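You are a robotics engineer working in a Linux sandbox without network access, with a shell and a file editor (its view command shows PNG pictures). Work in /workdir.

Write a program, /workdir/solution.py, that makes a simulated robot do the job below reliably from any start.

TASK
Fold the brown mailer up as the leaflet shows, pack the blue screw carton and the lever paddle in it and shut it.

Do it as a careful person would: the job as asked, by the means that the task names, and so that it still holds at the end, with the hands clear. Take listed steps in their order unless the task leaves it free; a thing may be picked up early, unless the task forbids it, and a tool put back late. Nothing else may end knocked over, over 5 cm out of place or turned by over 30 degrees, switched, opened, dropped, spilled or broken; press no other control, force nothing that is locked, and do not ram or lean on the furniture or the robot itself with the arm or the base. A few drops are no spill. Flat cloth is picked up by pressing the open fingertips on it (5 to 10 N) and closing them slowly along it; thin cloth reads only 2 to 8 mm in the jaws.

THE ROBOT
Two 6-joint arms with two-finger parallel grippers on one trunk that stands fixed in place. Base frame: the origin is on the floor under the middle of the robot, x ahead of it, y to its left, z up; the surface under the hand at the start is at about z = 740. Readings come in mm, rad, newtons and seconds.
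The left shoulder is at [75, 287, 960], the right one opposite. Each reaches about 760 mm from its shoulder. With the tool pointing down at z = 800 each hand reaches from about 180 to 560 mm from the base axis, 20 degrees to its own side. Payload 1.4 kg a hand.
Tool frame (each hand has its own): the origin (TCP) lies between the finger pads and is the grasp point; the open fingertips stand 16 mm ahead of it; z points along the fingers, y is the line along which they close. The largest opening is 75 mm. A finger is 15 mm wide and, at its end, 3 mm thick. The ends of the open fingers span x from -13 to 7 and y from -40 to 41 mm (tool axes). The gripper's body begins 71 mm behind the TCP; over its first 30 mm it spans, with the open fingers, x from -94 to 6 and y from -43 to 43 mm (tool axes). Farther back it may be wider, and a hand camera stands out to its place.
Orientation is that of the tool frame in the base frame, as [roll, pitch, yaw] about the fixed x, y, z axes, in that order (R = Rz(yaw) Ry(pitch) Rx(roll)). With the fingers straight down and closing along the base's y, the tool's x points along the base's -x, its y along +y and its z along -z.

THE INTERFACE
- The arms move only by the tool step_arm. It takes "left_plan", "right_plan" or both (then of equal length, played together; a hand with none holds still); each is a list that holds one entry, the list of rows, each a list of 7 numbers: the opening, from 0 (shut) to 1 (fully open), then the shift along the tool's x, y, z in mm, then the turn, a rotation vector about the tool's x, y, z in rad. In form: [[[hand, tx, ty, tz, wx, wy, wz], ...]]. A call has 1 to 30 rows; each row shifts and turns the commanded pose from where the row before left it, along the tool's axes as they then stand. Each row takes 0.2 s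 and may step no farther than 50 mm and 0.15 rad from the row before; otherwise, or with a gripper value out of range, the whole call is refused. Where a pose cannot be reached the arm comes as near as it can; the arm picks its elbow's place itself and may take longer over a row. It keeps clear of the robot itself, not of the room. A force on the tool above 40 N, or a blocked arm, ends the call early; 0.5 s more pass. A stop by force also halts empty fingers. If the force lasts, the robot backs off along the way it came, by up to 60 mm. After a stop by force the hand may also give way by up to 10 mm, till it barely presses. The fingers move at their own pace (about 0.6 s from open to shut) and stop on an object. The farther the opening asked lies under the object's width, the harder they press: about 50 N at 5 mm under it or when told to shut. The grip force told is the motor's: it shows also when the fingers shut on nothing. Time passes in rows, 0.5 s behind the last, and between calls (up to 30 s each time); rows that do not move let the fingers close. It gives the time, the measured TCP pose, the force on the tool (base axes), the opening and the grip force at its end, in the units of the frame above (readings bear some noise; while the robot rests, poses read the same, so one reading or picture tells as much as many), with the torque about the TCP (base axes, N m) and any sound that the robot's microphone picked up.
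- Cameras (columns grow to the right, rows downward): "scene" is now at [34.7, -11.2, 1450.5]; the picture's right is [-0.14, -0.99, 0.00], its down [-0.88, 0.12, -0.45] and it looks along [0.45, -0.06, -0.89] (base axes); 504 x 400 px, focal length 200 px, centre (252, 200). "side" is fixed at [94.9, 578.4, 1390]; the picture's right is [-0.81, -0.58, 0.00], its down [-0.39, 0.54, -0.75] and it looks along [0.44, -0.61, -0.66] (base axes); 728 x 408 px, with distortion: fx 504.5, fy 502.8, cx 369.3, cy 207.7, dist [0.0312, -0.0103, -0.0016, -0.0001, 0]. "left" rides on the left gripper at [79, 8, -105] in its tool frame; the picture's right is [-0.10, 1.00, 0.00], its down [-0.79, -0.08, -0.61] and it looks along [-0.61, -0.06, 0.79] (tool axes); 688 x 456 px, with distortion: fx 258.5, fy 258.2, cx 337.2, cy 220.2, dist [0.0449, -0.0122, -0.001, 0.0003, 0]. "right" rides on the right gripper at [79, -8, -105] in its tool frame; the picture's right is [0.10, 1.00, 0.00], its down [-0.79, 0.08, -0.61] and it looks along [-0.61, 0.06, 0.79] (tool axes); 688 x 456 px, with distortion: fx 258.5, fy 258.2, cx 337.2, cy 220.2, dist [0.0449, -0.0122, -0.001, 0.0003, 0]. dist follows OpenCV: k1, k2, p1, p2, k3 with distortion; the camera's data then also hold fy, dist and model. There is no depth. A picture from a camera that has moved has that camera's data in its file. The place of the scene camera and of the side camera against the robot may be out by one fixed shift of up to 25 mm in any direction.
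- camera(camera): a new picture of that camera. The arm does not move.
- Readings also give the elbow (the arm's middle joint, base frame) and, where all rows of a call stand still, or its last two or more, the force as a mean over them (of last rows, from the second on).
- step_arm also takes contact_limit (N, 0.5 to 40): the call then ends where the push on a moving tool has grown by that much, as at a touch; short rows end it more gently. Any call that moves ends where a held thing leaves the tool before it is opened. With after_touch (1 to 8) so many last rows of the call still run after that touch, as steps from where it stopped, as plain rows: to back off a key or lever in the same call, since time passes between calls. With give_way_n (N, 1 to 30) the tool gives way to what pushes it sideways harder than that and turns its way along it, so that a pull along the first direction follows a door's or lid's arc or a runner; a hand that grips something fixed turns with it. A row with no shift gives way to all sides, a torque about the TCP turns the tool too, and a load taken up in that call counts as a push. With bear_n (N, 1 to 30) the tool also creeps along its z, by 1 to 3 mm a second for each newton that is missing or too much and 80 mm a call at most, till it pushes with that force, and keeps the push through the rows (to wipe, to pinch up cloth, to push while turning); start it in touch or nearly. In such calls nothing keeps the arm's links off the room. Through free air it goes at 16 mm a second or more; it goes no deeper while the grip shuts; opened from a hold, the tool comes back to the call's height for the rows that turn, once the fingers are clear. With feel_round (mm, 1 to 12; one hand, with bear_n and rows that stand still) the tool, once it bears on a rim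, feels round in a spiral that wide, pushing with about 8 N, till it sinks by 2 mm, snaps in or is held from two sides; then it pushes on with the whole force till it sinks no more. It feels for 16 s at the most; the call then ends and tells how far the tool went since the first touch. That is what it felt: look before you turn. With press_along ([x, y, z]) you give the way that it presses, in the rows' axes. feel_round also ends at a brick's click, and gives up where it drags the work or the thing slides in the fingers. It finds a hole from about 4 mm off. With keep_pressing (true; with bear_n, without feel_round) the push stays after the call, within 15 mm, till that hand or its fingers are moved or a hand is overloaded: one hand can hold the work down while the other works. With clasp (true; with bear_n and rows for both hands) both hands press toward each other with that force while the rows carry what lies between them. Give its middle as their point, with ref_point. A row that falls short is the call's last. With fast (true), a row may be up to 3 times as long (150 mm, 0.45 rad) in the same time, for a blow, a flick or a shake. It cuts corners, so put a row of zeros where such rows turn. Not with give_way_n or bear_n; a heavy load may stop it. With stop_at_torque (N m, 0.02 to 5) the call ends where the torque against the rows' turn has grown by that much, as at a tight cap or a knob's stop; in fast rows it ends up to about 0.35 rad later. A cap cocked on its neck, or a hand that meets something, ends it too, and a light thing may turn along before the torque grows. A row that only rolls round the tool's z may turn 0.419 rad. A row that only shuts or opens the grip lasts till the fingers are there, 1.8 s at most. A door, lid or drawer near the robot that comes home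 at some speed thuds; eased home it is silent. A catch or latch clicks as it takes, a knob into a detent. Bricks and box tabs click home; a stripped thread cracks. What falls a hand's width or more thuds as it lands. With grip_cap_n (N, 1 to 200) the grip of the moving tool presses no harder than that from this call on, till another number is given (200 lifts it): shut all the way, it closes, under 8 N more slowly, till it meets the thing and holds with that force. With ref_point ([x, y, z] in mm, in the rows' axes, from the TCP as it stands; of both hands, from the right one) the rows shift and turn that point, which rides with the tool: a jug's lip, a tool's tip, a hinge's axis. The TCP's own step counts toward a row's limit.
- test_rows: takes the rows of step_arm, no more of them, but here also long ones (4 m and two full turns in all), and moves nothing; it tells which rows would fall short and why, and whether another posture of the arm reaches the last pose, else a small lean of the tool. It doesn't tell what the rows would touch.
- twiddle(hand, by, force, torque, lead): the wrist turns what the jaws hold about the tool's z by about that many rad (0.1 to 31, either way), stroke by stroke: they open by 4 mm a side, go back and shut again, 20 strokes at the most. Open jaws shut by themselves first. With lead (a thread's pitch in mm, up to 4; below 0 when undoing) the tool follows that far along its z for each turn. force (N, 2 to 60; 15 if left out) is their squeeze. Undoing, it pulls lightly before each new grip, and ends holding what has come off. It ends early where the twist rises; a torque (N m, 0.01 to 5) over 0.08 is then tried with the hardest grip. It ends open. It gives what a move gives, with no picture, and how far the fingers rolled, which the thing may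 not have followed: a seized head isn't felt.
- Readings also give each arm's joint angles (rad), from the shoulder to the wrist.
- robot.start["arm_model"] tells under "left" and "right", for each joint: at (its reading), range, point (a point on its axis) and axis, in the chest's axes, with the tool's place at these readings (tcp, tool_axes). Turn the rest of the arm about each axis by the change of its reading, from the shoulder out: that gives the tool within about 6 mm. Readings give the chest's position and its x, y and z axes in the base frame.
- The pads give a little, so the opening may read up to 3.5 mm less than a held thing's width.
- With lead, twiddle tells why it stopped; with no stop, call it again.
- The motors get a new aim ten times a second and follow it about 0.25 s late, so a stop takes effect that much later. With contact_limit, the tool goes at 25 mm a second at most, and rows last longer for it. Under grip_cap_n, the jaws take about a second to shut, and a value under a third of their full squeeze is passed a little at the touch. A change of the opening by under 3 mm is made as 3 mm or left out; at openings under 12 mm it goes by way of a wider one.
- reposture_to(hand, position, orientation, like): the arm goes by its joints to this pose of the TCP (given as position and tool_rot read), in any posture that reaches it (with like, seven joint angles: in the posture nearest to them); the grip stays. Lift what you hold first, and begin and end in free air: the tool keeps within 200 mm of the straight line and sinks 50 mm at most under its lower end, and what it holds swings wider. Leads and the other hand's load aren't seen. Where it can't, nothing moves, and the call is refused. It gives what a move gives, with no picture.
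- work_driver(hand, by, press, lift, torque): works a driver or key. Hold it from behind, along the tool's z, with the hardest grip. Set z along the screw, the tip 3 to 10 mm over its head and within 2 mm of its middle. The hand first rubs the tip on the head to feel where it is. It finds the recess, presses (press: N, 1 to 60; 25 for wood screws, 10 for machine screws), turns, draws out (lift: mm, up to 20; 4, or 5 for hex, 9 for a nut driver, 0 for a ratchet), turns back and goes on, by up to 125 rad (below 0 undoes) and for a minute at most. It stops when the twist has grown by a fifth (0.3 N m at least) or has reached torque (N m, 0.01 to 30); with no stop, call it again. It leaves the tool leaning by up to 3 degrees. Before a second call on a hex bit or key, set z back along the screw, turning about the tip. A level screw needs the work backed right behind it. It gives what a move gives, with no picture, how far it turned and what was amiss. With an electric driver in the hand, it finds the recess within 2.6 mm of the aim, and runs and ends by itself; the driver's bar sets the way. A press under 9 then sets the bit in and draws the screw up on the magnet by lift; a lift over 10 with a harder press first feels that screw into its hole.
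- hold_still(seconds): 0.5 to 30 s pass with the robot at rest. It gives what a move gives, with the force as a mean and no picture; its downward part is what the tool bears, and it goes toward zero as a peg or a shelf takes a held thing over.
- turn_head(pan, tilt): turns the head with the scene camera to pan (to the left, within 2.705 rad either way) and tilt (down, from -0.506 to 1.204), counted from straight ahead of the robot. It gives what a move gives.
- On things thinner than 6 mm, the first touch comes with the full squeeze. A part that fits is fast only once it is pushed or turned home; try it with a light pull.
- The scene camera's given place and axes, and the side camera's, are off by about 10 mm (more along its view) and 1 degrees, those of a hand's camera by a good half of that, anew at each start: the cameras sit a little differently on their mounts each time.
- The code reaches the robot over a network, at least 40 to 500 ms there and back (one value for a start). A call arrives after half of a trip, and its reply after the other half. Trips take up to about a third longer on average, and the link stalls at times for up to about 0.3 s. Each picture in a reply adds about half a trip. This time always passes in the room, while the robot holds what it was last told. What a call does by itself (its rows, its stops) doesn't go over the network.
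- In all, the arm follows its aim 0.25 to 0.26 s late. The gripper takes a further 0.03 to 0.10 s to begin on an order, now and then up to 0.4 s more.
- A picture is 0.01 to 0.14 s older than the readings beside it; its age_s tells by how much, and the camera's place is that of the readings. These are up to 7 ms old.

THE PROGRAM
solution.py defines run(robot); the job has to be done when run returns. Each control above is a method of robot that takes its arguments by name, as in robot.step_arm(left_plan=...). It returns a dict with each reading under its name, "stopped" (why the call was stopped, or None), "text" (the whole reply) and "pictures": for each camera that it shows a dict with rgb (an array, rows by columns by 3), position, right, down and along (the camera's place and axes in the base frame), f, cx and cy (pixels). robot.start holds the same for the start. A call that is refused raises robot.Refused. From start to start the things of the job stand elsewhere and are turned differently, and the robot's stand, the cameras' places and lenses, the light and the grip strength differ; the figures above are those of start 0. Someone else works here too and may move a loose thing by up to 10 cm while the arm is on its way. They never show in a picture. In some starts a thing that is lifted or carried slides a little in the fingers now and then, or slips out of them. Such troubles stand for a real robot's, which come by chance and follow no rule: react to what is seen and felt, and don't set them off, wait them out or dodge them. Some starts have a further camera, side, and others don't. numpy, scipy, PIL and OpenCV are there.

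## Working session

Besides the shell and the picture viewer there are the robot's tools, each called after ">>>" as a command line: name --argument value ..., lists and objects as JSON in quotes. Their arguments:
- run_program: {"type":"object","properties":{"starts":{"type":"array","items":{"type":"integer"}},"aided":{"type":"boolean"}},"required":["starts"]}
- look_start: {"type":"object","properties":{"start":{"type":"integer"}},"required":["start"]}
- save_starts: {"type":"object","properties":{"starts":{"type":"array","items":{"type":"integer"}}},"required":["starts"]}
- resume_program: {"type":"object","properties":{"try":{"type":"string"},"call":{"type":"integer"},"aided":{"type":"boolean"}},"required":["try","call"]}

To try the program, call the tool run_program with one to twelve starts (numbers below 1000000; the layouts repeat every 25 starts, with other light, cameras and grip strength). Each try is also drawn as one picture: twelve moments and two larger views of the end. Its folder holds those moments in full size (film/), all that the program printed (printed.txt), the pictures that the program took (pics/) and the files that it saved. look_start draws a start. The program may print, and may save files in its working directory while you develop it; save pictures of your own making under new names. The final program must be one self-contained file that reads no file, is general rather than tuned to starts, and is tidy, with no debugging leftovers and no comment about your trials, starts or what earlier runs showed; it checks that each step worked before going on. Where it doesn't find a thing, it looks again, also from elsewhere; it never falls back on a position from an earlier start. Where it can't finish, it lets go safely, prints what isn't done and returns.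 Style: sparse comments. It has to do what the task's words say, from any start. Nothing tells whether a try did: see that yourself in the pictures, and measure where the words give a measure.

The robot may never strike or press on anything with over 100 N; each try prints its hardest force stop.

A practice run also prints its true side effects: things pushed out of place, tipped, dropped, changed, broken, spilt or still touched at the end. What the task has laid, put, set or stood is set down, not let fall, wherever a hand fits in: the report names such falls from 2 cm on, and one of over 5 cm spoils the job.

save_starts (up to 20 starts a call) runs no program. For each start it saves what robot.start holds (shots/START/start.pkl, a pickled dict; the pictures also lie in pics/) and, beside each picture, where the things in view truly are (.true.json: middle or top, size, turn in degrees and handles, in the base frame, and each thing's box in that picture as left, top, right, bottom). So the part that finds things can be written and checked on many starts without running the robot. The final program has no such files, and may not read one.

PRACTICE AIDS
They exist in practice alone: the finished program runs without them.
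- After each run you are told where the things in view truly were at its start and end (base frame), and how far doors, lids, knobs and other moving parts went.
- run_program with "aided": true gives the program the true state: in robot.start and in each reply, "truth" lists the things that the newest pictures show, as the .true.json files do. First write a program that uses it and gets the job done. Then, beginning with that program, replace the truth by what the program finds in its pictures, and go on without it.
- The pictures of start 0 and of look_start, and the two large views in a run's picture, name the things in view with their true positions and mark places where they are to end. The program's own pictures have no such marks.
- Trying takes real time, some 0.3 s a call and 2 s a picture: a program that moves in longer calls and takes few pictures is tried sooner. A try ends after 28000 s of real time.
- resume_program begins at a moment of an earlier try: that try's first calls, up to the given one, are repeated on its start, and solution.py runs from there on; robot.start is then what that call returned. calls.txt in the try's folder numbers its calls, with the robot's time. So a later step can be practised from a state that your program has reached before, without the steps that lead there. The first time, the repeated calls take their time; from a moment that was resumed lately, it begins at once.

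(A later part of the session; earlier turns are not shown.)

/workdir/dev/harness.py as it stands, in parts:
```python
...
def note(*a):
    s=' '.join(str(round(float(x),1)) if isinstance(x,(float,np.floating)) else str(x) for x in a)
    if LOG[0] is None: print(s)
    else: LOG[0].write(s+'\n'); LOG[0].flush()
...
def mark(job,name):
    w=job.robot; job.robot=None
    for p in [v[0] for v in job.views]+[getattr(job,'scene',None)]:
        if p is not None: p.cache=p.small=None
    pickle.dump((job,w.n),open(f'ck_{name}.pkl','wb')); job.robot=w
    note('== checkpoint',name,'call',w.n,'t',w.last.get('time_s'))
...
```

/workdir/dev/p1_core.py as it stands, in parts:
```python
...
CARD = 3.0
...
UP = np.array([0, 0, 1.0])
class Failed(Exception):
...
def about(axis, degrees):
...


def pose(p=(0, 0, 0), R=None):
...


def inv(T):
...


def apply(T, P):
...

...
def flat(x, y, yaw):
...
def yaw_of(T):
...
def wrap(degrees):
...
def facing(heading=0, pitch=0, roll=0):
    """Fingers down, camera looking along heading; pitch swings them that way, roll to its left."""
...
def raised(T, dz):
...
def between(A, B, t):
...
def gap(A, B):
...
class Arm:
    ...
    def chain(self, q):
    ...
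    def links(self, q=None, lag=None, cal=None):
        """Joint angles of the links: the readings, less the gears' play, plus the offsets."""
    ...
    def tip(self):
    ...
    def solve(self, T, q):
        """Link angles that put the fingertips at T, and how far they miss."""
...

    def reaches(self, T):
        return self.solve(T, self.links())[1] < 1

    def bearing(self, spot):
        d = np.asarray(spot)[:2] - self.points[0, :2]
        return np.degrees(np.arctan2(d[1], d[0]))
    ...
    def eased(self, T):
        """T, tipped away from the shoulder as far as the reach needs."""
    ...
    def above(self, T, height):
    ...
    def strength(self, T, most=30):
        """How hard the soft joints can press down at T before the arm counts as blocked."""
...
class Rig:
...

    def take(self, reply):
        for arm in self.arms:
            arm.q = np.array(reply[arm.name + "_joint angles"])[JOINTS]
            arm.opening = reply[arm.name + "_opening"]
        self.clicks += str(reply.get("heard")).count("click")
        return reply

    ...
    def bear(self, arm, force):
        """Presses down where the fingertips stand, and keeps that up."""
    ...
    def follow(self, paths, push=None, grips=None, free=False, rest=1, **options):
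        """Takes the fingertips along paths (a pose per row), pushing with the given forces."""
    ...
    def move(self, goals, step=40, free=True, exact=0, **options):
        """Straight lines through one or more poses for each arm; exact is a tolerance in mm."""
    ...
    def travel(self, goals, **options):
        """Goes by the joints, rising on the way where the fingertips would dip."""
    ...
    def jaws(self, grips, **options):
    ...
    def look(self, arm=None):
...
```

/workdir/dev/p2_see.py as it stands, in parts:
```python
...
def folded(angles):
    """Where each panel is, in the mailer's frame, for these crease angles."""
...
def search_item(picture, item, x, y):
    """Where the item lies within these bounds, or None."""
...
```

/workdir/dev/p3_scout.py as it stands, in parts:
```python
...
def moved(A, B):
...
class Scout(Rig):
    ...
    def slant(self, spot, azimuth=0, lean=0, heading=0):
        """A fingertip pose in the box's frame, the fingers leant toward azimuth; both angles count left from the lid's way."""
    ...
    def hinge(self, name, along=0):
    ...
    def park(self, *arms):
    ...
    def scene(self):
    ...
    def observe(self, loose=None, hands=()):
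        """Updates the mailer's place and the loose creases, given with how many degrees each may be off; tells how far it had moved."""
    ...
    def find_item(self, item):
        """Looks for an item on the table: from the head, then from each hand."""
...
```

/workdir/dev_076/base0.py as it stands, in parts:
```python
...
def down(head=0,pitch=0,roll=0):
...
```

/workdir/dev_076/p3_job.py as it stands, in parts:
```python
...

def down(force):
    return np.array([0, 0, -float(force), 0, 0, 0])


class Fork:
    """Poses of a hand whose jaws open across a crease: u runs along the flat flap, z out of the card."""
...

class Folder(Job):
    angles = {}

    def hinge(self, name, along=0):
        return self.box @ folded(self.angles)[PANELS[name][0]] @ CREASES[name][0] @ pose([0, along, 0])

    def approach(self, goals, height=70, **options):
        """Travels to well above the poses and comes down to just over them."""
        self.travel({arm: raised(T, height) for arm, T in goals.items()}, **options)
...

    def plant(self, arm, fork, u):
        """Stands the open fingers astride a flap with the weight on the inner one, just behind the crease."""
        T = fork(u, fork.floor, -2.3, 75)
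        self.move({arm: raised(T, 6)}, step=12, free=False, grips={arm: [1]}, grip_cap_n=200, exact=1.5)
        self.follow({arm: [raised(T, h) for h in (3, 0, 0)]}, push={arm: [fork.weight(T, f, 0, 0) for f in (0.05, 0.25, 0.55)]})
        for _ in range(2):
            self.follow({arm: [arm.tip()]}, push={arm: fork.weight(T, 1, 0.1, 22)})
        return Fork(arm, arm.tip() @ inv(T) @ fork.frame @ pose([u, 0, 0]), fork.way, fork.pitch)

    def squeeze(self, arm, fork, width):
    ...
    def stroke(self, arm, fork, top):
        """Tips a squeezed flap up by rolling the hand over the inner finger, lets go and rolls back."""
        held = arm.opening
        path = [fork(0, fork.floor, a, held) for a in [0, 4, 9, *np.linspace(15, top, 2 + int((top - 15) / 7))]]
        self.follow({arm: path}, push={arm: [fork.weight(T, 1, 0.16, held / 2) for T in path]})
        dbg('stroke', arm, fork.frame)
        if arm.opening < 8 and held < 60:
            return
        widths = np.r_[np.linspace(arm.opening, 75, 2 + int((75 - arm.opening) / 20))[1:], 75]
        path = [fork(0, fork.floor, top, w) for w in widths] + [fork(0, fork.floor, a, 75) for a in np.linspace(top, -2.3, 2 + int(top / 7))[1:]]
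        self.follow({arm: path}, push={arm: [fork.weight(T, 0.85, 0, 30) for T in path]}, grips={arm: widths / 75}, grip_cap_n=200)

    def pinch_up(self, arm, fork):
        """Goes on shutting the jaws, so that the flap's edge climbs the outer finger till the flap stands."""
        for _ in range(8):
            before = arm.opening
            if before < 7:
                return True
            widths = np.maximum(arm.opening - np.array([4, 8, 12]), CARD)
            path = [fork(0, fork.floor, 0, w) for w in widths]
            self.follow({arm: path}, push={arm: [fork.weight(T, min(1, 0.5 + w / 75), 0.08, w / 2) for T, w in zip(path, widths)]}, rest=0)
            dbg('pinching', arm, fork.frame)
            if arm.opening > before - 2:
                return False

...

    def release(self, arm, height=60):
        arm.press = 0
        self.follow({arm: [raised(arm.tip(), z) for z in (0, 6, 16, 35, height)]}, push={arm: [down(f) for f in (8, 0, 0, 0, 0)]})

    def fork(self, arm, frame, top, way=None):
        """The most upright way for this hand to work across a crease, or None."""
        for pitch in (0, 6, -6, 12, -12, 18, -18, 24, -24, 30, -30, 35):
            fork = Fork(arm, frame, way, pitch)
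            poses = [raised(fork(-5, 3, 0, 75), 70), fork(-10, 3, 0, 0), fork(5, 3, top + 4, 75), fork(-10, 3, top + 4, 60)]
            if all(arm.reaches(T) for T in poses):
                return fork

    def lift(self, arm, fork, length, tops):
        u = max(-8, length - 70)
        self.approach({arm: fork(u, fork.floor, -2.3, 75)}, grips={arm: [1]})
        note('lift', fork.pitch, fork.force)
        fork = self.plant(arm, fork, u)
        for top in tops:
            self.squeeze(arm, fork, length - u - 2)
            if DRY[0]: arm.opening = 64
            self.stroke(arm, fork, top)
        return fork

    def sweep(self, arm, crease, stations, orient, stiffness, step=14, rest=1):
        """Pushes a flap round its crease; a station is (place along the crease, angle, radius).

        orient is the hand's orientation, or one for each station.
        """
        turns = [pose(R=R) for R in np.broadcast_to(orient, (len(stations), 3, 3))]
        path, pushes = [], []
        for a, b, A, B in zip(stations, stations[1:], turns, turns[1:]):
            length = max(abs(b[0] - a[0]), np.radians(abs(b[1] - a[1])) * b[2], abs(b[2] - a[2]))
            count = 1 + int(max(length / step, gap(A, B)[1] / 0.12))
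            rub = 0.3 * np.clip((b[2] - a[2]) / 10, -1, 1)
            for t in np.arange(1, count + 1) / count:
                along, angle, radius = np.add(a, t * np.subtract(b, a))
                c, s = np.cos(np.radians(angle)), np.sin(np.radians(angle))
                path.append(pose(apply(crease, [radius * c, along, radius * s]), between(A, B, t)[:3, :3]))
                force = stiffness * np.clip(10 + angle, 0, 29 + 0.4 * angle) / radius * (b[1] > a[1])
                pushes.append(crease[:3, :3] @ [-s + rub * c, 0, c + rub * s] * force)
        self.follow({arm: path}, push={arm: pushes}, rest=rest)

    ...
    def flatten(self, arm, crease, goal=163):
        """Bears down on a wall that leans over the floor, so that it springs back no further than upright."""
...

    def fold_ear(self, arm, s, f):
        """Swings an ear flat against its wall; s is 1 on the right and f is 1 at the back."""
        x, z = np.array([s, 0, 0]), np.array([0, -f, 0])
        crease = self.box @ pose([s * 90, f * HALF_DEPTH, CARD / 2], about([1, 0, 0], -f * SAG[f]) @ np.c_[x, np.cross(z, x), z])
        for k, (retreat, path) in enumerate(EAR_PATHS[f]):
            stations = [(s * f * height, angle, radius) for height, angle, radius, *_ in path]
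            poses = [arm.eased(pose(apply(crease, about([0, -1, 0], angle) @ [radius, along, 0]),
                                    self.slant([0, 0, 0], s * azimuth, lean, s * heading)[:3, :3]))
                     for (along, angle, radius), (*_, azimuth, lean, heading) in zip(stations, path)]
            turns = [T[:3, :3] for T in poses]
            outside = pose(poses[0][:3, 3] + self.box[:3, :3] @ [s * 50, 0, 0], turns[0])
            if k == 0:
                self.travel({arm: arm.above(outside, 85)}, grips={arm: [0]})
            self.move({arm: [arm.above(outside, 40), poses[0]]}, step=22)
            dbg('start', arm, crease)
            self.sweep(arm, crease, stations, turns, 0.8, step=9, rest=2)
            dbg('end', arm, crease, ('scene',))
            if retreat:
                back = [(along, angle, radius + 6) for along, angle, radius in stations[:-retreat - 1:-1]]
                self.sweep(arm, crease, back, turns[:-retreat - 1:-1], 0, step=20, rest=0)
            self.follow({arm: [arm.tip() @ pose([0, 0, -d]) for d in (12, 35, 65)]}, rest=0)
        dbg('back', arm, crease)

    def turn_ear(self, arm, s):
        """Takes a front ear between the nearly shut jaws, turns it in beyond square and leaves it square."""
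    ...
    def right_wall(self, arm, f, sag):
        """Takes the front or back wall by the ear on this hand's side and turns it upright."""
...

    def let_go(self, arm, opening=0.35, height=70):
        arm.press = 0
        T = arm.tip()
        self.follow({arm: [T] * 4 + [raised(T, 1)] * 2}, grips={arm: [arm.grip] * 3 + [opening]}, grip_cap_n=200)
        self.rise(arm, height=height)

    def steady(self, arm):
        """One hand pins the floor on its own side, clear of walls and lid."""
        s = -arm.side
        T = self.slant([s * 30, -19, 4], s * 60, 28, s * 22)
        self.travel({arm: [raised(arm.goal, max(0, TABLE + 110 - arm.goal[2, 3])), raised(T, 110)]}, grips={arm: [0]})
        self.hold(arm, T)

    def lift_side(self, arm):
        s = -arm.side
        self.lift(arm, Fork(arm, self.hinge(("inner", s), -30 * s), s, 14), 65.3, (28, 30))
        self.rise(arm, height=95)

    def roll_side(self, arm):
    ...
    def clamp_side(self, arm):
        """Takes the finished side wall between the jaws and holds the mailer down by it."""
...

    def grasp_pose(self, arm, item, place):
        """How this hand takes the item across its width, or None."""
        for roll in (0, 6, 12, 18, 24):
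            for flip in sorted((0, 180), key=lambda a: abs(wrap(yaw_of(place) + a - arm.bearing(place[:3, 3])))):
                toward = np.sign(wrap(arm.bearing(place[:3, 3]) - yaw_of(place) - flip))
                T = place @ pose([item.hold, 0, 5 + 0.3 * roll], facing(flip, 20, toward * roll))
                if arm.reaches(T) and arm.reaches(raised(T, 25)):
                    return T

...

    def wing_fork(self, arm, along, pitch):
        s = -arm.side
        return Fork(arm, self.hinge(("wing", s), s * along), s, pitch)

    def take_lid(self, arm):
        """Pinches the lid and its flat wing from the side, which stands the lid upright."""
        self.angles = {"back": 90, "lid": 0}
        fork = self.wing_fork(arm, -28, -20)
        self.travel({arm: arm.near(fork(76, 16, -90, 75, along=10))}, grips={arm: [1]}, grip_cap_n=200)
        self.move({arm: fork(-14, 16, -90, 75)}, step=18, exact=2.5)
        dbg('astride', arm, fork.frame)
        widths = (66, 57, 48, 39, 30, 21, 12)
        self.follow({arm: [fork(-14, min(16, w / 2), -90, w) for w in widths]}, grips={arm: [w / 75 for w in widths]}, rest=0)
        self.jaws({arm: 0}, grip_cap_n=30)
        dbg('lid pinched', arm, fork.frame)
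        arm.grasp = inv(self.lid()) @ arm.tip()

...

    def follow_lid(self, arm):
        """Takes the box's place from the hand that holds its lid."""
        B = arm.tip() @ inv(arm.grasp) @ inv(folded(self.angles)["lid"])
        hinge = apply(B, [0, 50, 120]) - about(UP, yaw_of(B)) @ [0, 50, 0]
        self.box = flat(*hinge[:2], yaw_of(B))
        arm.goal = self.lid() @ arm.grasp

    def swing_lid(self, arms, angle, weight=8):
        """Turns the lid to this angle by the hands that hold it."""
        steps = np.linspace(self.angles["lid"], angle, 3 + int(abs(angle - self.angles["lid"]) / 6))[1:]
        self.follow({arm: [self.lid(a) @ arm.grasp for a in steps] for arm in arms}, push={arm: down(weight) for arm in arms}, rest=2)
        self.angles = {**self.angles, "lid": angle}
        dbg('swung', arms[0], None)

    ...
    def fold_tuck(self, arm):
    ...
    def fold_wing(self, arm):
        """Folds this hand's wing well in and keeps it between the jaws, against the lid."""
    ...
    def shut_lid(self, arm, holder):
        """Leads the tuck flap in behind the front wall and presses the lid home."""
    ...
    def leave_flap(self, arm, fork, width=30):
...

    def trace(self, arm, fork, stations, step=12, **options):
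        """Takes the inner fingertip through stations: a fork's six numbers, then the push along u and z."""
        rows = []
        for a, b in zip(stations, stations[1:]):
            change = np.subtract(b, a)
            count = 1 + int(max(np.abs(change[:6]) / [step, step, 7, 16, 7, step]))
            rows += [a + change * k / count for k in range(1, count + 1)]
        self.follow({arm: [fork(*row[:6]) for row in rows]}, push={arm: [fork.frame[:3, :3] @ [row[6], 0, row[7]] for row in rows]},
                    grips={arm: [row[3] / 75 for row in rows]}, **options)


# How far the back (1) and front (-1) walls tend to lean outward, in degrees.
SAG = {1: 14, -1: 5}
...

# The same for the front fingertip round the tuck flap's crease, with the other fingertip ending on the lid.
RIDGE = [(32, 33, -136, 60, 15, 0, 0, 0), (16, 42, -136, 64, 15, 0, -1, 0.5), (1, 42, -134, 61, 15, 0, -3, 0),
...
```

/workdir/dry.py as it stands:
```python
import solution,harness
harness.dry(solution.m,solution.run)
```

```bash
cd /workdir/dev; python - <<'E'
s=open('old_job.txt').read()
def part(a,b): return s[s.index(a):s.index(b)]
hands='''

# ---------------------------------------------------------------- what the hands do with card

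''' + part('def down(force)','class Folder') + '''class Hands(Scout):
    def rise(self, arm, height=70):
        self.follow({arm: [raised(arm.tip(), z) for z in (0, 4, 15, 40, height)]})

    def hold(self, arm, T):
        """Pins the card to the table with the shut fingers."""
        self.travel({arm: raised(T, 70)}, grips={arm: [0]}, grip_cap_n=200)
        self.move({arm: raised(T, 7)}, step=18, free=False)
        self.follow({arm: [raised(T, h) for h in (4, 1, 0, 0)]}, push={arm: [down(f) for f in (0, 3, 7, 10)]})
        self.bear(arm, arm.strength(T))

''' + part('    def release(self','    def fork(self, arm') + part('    def let_go(self','    def steady(self') + '''    def lift(self, arm, fork, length, tops):
        """Raises a flap that lies flat: squeezes it from crease to edge and tips it up, stroke by stroke."""
        u, before = max(-8, length - 70), self.box
        self.travel({arm: raised(fork(u, fork.floor, -2.3, 75), 70)}, grips={arm: [1]}, grip_cap_n=200)
        if self.observe() > 25:
            raise Failed("the mailer has been moved")
        fork.frame = self.box @ inv(before) @ fork.frame
        note('lift', fork.pitch, fork.force)
        fork = self.plant(arm, fork, u)
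        for top in tops:
            self.squeeze(arm, fork, length - u - 2)
            if DRY[0]: arm.opening = 64
            self.stroke(arm, fork, top)
        self.rise(arm, 95)

''' + part('    def plant(self','    def pinch_up(self').replace('step=12, free=False, grips={arm: [1]}, grip_cap_n=200, exact=1.5','step=15, free=False, exact=1.5').replace('''        if arm.opening < 8 and held < 60:
            return
''','') + part('    def sweep(self','    def fold_ear(self') + part('    def trace(self','# How far the back')
open('p4_hands.py','w').write(hands.rstrip('\n')+'\n')

job='''

# ---------------------------------------------------------------- front and back walls

class Walls(Hands):
    def turned(self, side):
        """Where the mailer lies while its long walls are folded: the lid toward that side."""
        return flat(max(370, self.edge + 62), -80 * side, -90 + 85 * side)

    def square(self):
        """Where the mailer lies for the rest of the job: the lid away from the robot."""
        return flat(max(380, self.edge + 70), 0, -90)

    def lid_side(self):
        return 1 if wrap(yaw_of(self.box) + 90) > 0 else -1

    def front_forks(self, pitches):
        return [(arm, Fork(arm, self.hinge("front", along), way, pitch))
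                for pitch in pitches for along in (-28, 28, -60, 60) for arm in self.arms for way in (1, -1)]

    def stand_front(self):
        """Lifts the front wall far enough to serve as a handle."""
        forks = sorted(self.front_forks((0, 8, 16, 24, 30, 35)), key=lambda c: c[1].pitch - 2 * c[1].force)
        for arm, fork in forks:
            if all(map(arm.reaches, (raised(fork(-5, 3, 0, 75), 95), fork(-12, 3, -3, 60), fork(5, 3, 46, 75), fork(-12, 3, 46, 0)))):
                break
        else:
            raise Failed("no hand reaches the front wall")
        self.slack.add("front")
        self.lift(arm, fork, 64.9, (32, 42, 42) if self.angles.get("front", 0) < 20 else (42, 42))
        self.park(arm)
        self.angles["front"] = 45
        self.observe({"front": 25})
        return self.angles["front"] > 45

    def bring(self, goal):
        """Slides the mailer toward goal by its front wall, as far as one grip allows."""
        count = 2 + int(max(gap(self.box, goal)[0] / 22, gap(self.box, goal)[1] / 0.09))
        way = [between(self.box, goal, k / count) for k in range(count + 1)]
        best = (0,)
        for arm, fork in self.front_forks((20, 8, 30)):
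            grip = inv(self.box) @ fork(-CARD / 2, 26, 0, CARD)
            if best[0] <= count and arm.reaches(raised(fork(-15, 26, 0, 75), 70)):
                reach = next((k for k, B in enumerate(way) if not arm.reaches(raised(B @ grip, 60))), count + 1)
                best = max(best, (reach, arm, fork, grip), key=lambda c: c[0])
        if best[0] < 2:
            raise Failed("no hand can move the mailer")
        reach, arm, fork, grip = best
        note('bring', arm.name, reach, count + 1, fork.pitch, fork.way)
        self.travel({arm: raised(fork(-15, 26, 0, 75), 70)}, grips={arm: [1]}, grip_cap_n=200)
        self.move({arm: fork(-15, 26, 0, 75)}, step=18, free=False)
        widths = np.linspace(75, 11, 9)[1:]
        self.follow({arm: [fork(-min(15, w / 2), 26, 0, w) for w in widths]}, grips={arm: widths / 75}, rest=0)
        self.jaws({arm: 0}, grip_cap_n=30)
        dbg('pinched', arm, fork.frame)
        self.follow({arm: [raised(B @ grip, 3) for B in way[:reach]] + [way[reach - 1] @ grip]}, rest=2)
        self.box = way[reach - 1]
        self.let_go(arm, 0.6, 80)
        self.park(arm)
        self.observe({"front": 15})
        return moved(self.box, goal) < 28

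    def lift_tuck(self):
        s = self.lid_side()
        arm = self.arm_at(s)
        self.slack.add("tuck")
        self.lift(arm, Fork(arm, self.hinge("tuck", -20 * s), -s), 58.4, (35, 38))
        self.angles["tuck"] = 25

    def raise_back(self):
        """A finger goes in under the tuck flap, swings lid and back wall over and flattens the wall on the floor."""
        s = self.lid_side()
        arm, holder = self.arm_at(s), self.arm_at(-s)
        self.hold(holder, self.slant([-10 * s, -20, 4], 0, 24, -90 * s))
        self.observe()

        def finger(y, z, lean):
            return self.slant([-10 * s, y, z], 180, lean, -90 * s)

        crease, low, steep = self.hinge("back"), finger(0, 0, 55)[:3, :3], finger(0, 0, 48)[:3, :3]
        self.travel({arm: finger(315, 75, 55)}, grips={arm: [0]})
        self.move({arm: finger(305, 6, 55)}, step=15, free=False)
        self.move({arm: finger(270, 5, 55)}, step=8, free=False)
        self.slack |= {"back", "lid", ("back ear", 1), ("back ear", -1)}
        arc = [(10 * s, *station) for station in BACK_ARC]
        self.sweep(arm, crease, arc[:9], low, 3)
        dbg('up', arm, crease)
        self.sweep(arm, crease, arc[8:], [low] + [steep] * 3, 4.8, step=8)
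        self.flatten(arm, crease)
        self.sweep(arm, crease, [(10 * s, 150, 55), (10 * s, 60, 55)], steep, 0)
        self.release(holder, 90)
        self.move({arm: [finger(200, 50, 48), arm.above(finger(240, 0, 20), 230)]}, step=35)
        self.park()
        self.angles.update({"back": 80, "lid": -28, ("back ear", 1): -34, ("back ear", -1): -34})
        self.observe({"back": 25, "lid": 20, "tuck": 15, ("back ear", 1): 15, ("back ear", -1): 15})
        return self.angles["back"] > 72

    def raise_front(self):
        s = self.lid_side()
        arm, holder = self.arm_at(-s), self.arm_at(s)
        spot, start = self.at(-55 * s, 22, 4, -90 * s, 10), self.slant([40 * s, -135, 35], 0, 52, -90 * s)
        self.travel({holder: [holder.above(spot, h) for h in (250, 170, 100)]})
        self.hold(holder, spot)
        self.travel({arm: raised(start, 70)}, grips={arm: [0]})
        self.move({arm: start}, step=20)
        crease, orient = self.hinge("front"), start[:3, :3]
        self.slack |= {("front ear", 1), ("front ear", -1)}
        self.sweep(arm, crease, [(40 * s, 24, 78), (40 * s, 36, 58), (40 * s, 100, 56)], orient, 3.5)
        self.sweep(arm, crease, [(40 * s, 100, 56), (40 * s, 150, 56)], orient, 4.5)
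        self.flatten(arm, crease)
        self.sweep(arm, crease, [(40 * s, 160, 56), (40 * s, 75, 58), (40 * s, 60, 90)], orient, 0)
        self.release(holder, 90)
        self.move({holder: holder.above(spot, 250)})
        self.park()
        self.angles.update({"front": 85, ("front ear", 1): -34, ("front ear", -1): -34})
        self.observe({"front": 20, "back": 8, "lid": 8, ("front ear", 1): 15, ("front ear", -1): 15})
        return self.angles["front"] > 74


# The finger's way round the back wall's crease: angle and radius.
BACK_ARC = [(1, 213), (8, 205), (20, 196), (32, 188), (48, 178), (66, 165), (76, 110), (82, 60), (100, 52), (125, 55), (140, 55), (165, 55)]


# ---------------------------------------------------------------- ears and side walls

class Sides(Walls):
''' + part('    def steady(self','    def lift_side(self') + part('    def fold_ear(self','    def let_go(self') + part('    def lift_side(self','    def grasp_pose(self').replace('''        self.rise(arm, height=95)
''','') + '''    def fold_ears(self, arm):
        s, holder = -arm.side, self.arm_at(-arm.side)
        self.steady(holder)
        self.observe({"back": 8, "lid": 8})
        self.fold_ear(arm, s, 1)
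        self.angles["back ear", s] = 88
        self.observe({"back": 12})
        self.turn_ear(arm, s)
        self.angles["front ear", s] = 82
        shot(self, arm)
        self.release(holder, 110)
        self.park()
        self.observe({"back": 12, "lid": 8})
        return True

    def close_right(self):
        arm, holder = self.right, self.left
        self.steady(holder)
        self.lift_side(arm)
        self.angles["inner", 1] = 15
        self.release(holder, 110)
        self.right_wall(holder, 1, np.clip(90 - self.angles["back"], 4, 40))
        self.jaws({holder: 0}, grip_cap_n=30)
        self.bear(holder, 16)
        self.angles["back"] = 90
        self.observe({"back": 8, ("inner", 1): 10})
        self.right_wall(arm, -1, 6)
        self.let_go(arm)
        self.observe()
        latched = self.roll_side(arm)
        self.let_go(arm, 0.55, 90)
        self.settle_side(1)
        self.observe()
        return latched

    def close_left(self):
        arm, holder = self.left, self.right
        self.clamp_side(holder)
        self.let_go(arm)
        self.observe()
        self.lift_side(arm)
        self.angles["inner", -1] = 15
        self.observe({("inner", -1): 10})
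        latched = self.roll_side(arm)
        self.let_go(arm, 0.55, 90)
        self.let_go(holder, 0.55, 90)
        self.settle_side(-1)
        self.park()
        self.observe({"lid": 10, "tuck": 10})
        return latched

    def settle_side(self, s):
        fixed = {"back": 90, "front": 89, ("back ear", s): 90, ("front ear", s): 90, ("outer", s): 89.6, ("rim", s): 82, ("inner", s): 97}
        self.angles.update(fixed)
        self.slack -= set(fixed)


''' + part('# How far the back','# The same for the front fingertip').rstrip('\n') + '''


# ---------------------------------------------------------------- the two items

class Packer(Sides):
    def grasp_pose(self, arm, item, place, choices):
        """How this hand takes the item across its width, or None; a choice is a skew, a pitch and a roll."""
        for skew, pitch, roll in choices:
            for flip in sorted((0, 180), key=lambda a: abs(wrap(yaw_of(place) + a - arm.bearing(place[:3, 3])))):
                toward = np.sign(wrap(arm.bearing(place[:3, 3]) - yaw_of(place) - flip))
                T = place @ pose([item.hold, 0, 5 + 0.3 * roll], facing(flip + toward * skew, pitch, toward * roll))
                if arm.reaches(T) and arm.reaches(raised(T, 25)):
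                    return T

    def pick(self, item, place, choices):
        """Looks again from just above the item and takes it; gives the hand and its pose in the item's frame."""
        arm = self.arm_at(np.sign(place[1, 3]))
        for _ in range(4):
            T = self.grasp_pose(arm, item, place, choices)
            if T is None:
                raise Failed(f"the {item.name} is out of reach")
            self.travel({arm: arm.above(T, 80)}, grips={arm: [1]}, grip_cap_n=200)
            before, (x, y) = place, place[:2, 3]
            place = search_item(self.look(arm), item, (x - 110, x + 110), (y - 110, y + 110))
            if place is None:
                raise Failed(f"the {item.name} is no longer where it was")
            if gap(before, place)[0] < 14:
                break
        T = self.grasp_pose(arm, item, place, choices)
        if T is None:
            raise Failed(f"the {item.name} is out of reach")
        self.move({arm: raised(T, 24)}, step=18, exact=2.5)
        self.move({arm: T}, step=8, free=False)
        self.jaws({arm: 0}, grip_cap_n=item.squeeze)
        if DRY[0]: arm.opening = item.width
        dbg('picked', arm, place)
        if not 12 < arm.opening < item.width + 12:
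            raise Failed(f"the jaws missed the {item.name}")
        return arm, inv(place) @ arm.tip()

    def put(self, arm, item, T, over):
        """Carries the held item low through the poses in over, sets it down at T and lets go."""
        self.move({arm: raised(arm.goal, 18)}, step=9, free=False, carrying=True)
        self.travel({arm: over}, carrying=True)
        self.move({arm: raised(T, 25)}, step=18, free=False, exact=3, carrying=True)
        self.follow({arm: [raised(T, h) for h in (17, 10, 5, 2, 0, -2)]}, push={arm: [down(f) for f in (0, 0, 0, 0, 2, 4)]})
        dbg('set', arm, None)
        self.follow({arm: [arm.tip()] * 2}, grips={arm: [min(1, (arm.opening + 14) / 75)]}, grip_cap_n=200, rest=2)
        self.rise(arm, height=95)

    def swept(self):
        """Points of the table that the mailer or the hands will pass over while it is folded."""
        turned, square = self.turned(self.lid_side()), self.square()
        body = EDGE_POINTS[EDGE_POINTS[:, 1] < 130]
        shares = np.linspace(0, 1, 10)
        return np.concatenate([apply(between(self.box, turned, t), EDGE_POINTS[::3]) for t in shares]
                              + [apply(between(turned, square, t), body[::3]) for t in shares]
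                              + [square[:3, 3] + np.mgrid[-90:131:20, -380:381:20, 0:1].reshape(3, -1).T])

    def clear_away(self, item):
        """Moves an item that lies in the way, or is awkward to reach, to the side."""
        place, swept = self.find_item(item), self.swept()
        side = np.sign(place[1, 3])

        def handy(P, room):
            return np.linalg.norm(swept - P[:3, 3], axis=1).min() > room and self.grasp_pose(self.arm_at(side), item, P, PLAIN) is not None

        if handy(place, 55):
            return True
        spots = [flat(x, side * y, 0) for x in np.arange(max(330, self.edge + 70), self.edge + 400, 20) for y in range(300, 500, 20)]
        spot = next(P for P in sorted(spots, key=lambda P: np.hypot(P[0, 3] - 400, abs(P[1, 3]) - 460)) if handy(P, 75))
        arm, grip = self.pick(item, place, PLAIN + SLANTED)
        goals = [spot @ pose(R=about(UP, a)) @ grip for a in range(0, 360, 15)]
        goal = min(filter(arm.reaches, goals), key=lambda G: abs(yaw_of(G @ inv(pose(R=facing())))))
        self.put(arm, item, goal, [raised(goal, 28)])
        return handy(self.find_item(item), 50)

    def pack(self, item):
        arm, grip = self.pick(item, self.find_item(item), PLAIN)
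        goal = min((self.box @ pose([item.slot, 4, CARD], about(UP, a)) @ grip for a in (90, -90)), key=lambda G: gap(G, self.at(0, 0, 0))[1])
        beside = pose(apply(self.box, [-arm.side * 200, -10, 28]), goal[:3, :3])
        self.put(arm, item, goal, [beside, raised(beside, 62), raised(goal, 85)])
        self.park(arm)
        self.observe()
        return self.packed(item)

    def packed(self, item):
        x, y = self.box[:2, 3]
        place = search_item(self.scene(), item, (x - 80, x + 80), (y - 110, y + 110))
        return place is not None and np.all(np.abs(apply(inv(self.box), place[:3, 3])[:2]) < (70, 40))


PLAIN = [(0, 20, roll) for roll in (0, 6, 12)]
SLANTED = [(0, 32, 0), (0, 32, 12), (0, 8, 12), (15, 32, 12), (0, 42, 12), (15, 42, 15), (30, 42, 15)]


# ---------------------------------------------------------------- the lid

class Job(Packer):
''' + part('    def wing_fork(self','    def follow_lid(self').replace('self.angles = {"back": 90, "lid": 0}','self.angles["lid"] = 0') + part('    def swing_lid(self','    def trace(self') + '''    def fold_lid_flaps(self):
        left, right = self.arms
        self.take_lid(left)
        self.swing_lid([left], 25)
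        left.press = 10
        self.observe()
        self.fold_tuck(right)
        self.move({right: right.eased(self.slant([170, 20, 200], 80, 45, 90))})
        self.swing_lid([left], -4)
        self.bear(left, 14)
        self.angles["tuck"] = 65
        self.observe()
        self.fold_wing(right)
        self.bear(right, 14)
        self.angles["wing", 1] = 172
        self.leave_flap(left, self.wing_fork(left, -28, -20))
        self.observe()
        self.fold_wing(left)
        self.leave_flap(right, self.wing_fork(right, -18, -17))
        self.angles.update({("wing", 1): 103, ("wing", -1): 172})
        self.observe()
        self.swing_lid([left], 43, 6)
        self.observe()
        return True

    def close(self):
        self.shut_lid(self.right, self.left)
        self.angles.update({"lid": 90, "tuck": 88, ("wing", -1): 103})
        self.slack = set()
        self.park()
        self.observe()
        return True

    def recover(self):
        for arm in self.arms:
            self.let_go(arm, min(1, arm.opening / 75 + 0.25), 90)
        self.park()
        self.observe(dict.fromkeys(self.slack, 15))

    def ensure(self, what, step, *arguments, tries=3):
        """Does a step again until it tells that it has worked."""
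        for _ in range(tries):
            mark(self, what)
            try:
                if step(*arguments):
                    return
            except Failed as error:
                note(what, error)
                self.recover()
        raise Failed(f"could not {what}")


''' + s[s.index('# The same for the front fingertip'):]
open('p5_job.py','w').write(job)
s=open('p1_core.py').read()
s=s.replace('''    def reaches(self, T):
        return self.solve(T, self.links())[1] < 1
''','''    def reaches(self, T):
        q, miss = self.solve(T, self.links())
        camera = (self.chain(q)[0] @ self.mount)[:3, 3]
        return miss < 1 and (camera[0] > 195 or camera[2] > 915)
''')
s=s.replace('''    def take(self, reply):''','''    def arm_at(self, side):
        return self.left if side > 0 else self.right

    def take(self, reply):''')
open('p1_core.py','w').write(s)
E
grep -n "def \|^class" p4_hands.py p5_job.py | wc -l
```

```text
70
```

```bash
cd /workdir; ls; ls dev; wc -l dev/*.py; cat chk.sh l2.sh last.sh
```

```text
chk.sh
dev
dev_076
dry.py
geo.py
l2.sh
last.sh
pics
runs
shots
solution.py
start0
summ.py
v
__pycache__
an1.py
an10.py
an11.py
an12.py
an13.py
an14.py
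an15.py
an2.py
an3.py
an4.py
an5.py
an6.py
an7.py
an8.py
an9.py
base0.py
cam0.py
coll.py
coll0.py
coll1.py
coll2.py
coll_actual.pkl
coll_open.pkl
expA.py
fit0.py
harness.py
old_job.txt
p1_core.py
p2_see.py
p3_scout.py
p4_hands.py
p5_job.py
plan.py
reach.py
reach2.py
reach3.py
reach4.py
reach5.py
sheetv.py
t1.py
views.py
    14 dev/an1.py
    15 dev/an10.py
    18 dev/an11.py
    32 dev/an12.py
    26 dev/an13.py
    13 dev/an14.py
     8 dev/an15.py
     9 dev/an2.py
    16 dev/an3.py
    28 dev/an4.py
    21 dev/an5.py
    11 dev/an6.py
    23 dev/an7.py
     9 dev/an8.py
    27 dev/an9.py
    76 dev/base0.py
    16 dev/cam0.py
    42 dev/coll.py
    14 dev/coll0.py
    41 dev/coll1.py
    14 dev/coll2.py
    27 dev/expA.py
    55 dev/fit0.py
   123 dev/harness.py
   432 dev/p1_core.py
   325 dev/p2_see.py
   131 dev/p3_scout.py
   130 dev/p4_hands.py
   590 dev/p5_job.py
    38 dev/plan.py
    14 dev/reach.py
    17 dev/reach2.py
    19 dev/reach3.py
    28 dev/reach4.py
    16 dev/reach5.py
    11 dev/sheetv.py
    16 dev/t1.py
    13 dev/views.py
  2458 total
#!/bin/bash
cd /workdir; python dry.py 2>&1 | grep -E '!!|Error|Failed|robot s|solution.py' | cut -c1-220
#!/bin/bash
/workdir/last.sh | sed -E 's/(Lbe|Lfe|Rbe|Rfe|Linner|Rinner|Louter|Router|Lwall top|Rwall top)=[0-9]+ ?//g; s/\.0([],])/\1/g'; date
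#!/bin/bash
rm -f /workdir/v/sheet*; d=$(ls -d /workdir/runs/* | tail -1); echo $d; cat $d/log.txt; tail -1 $d/calls.txt; for f in $d/sheet*.jpg; do [ -f $f ] && cp $f /workdir/v/; done; true
```

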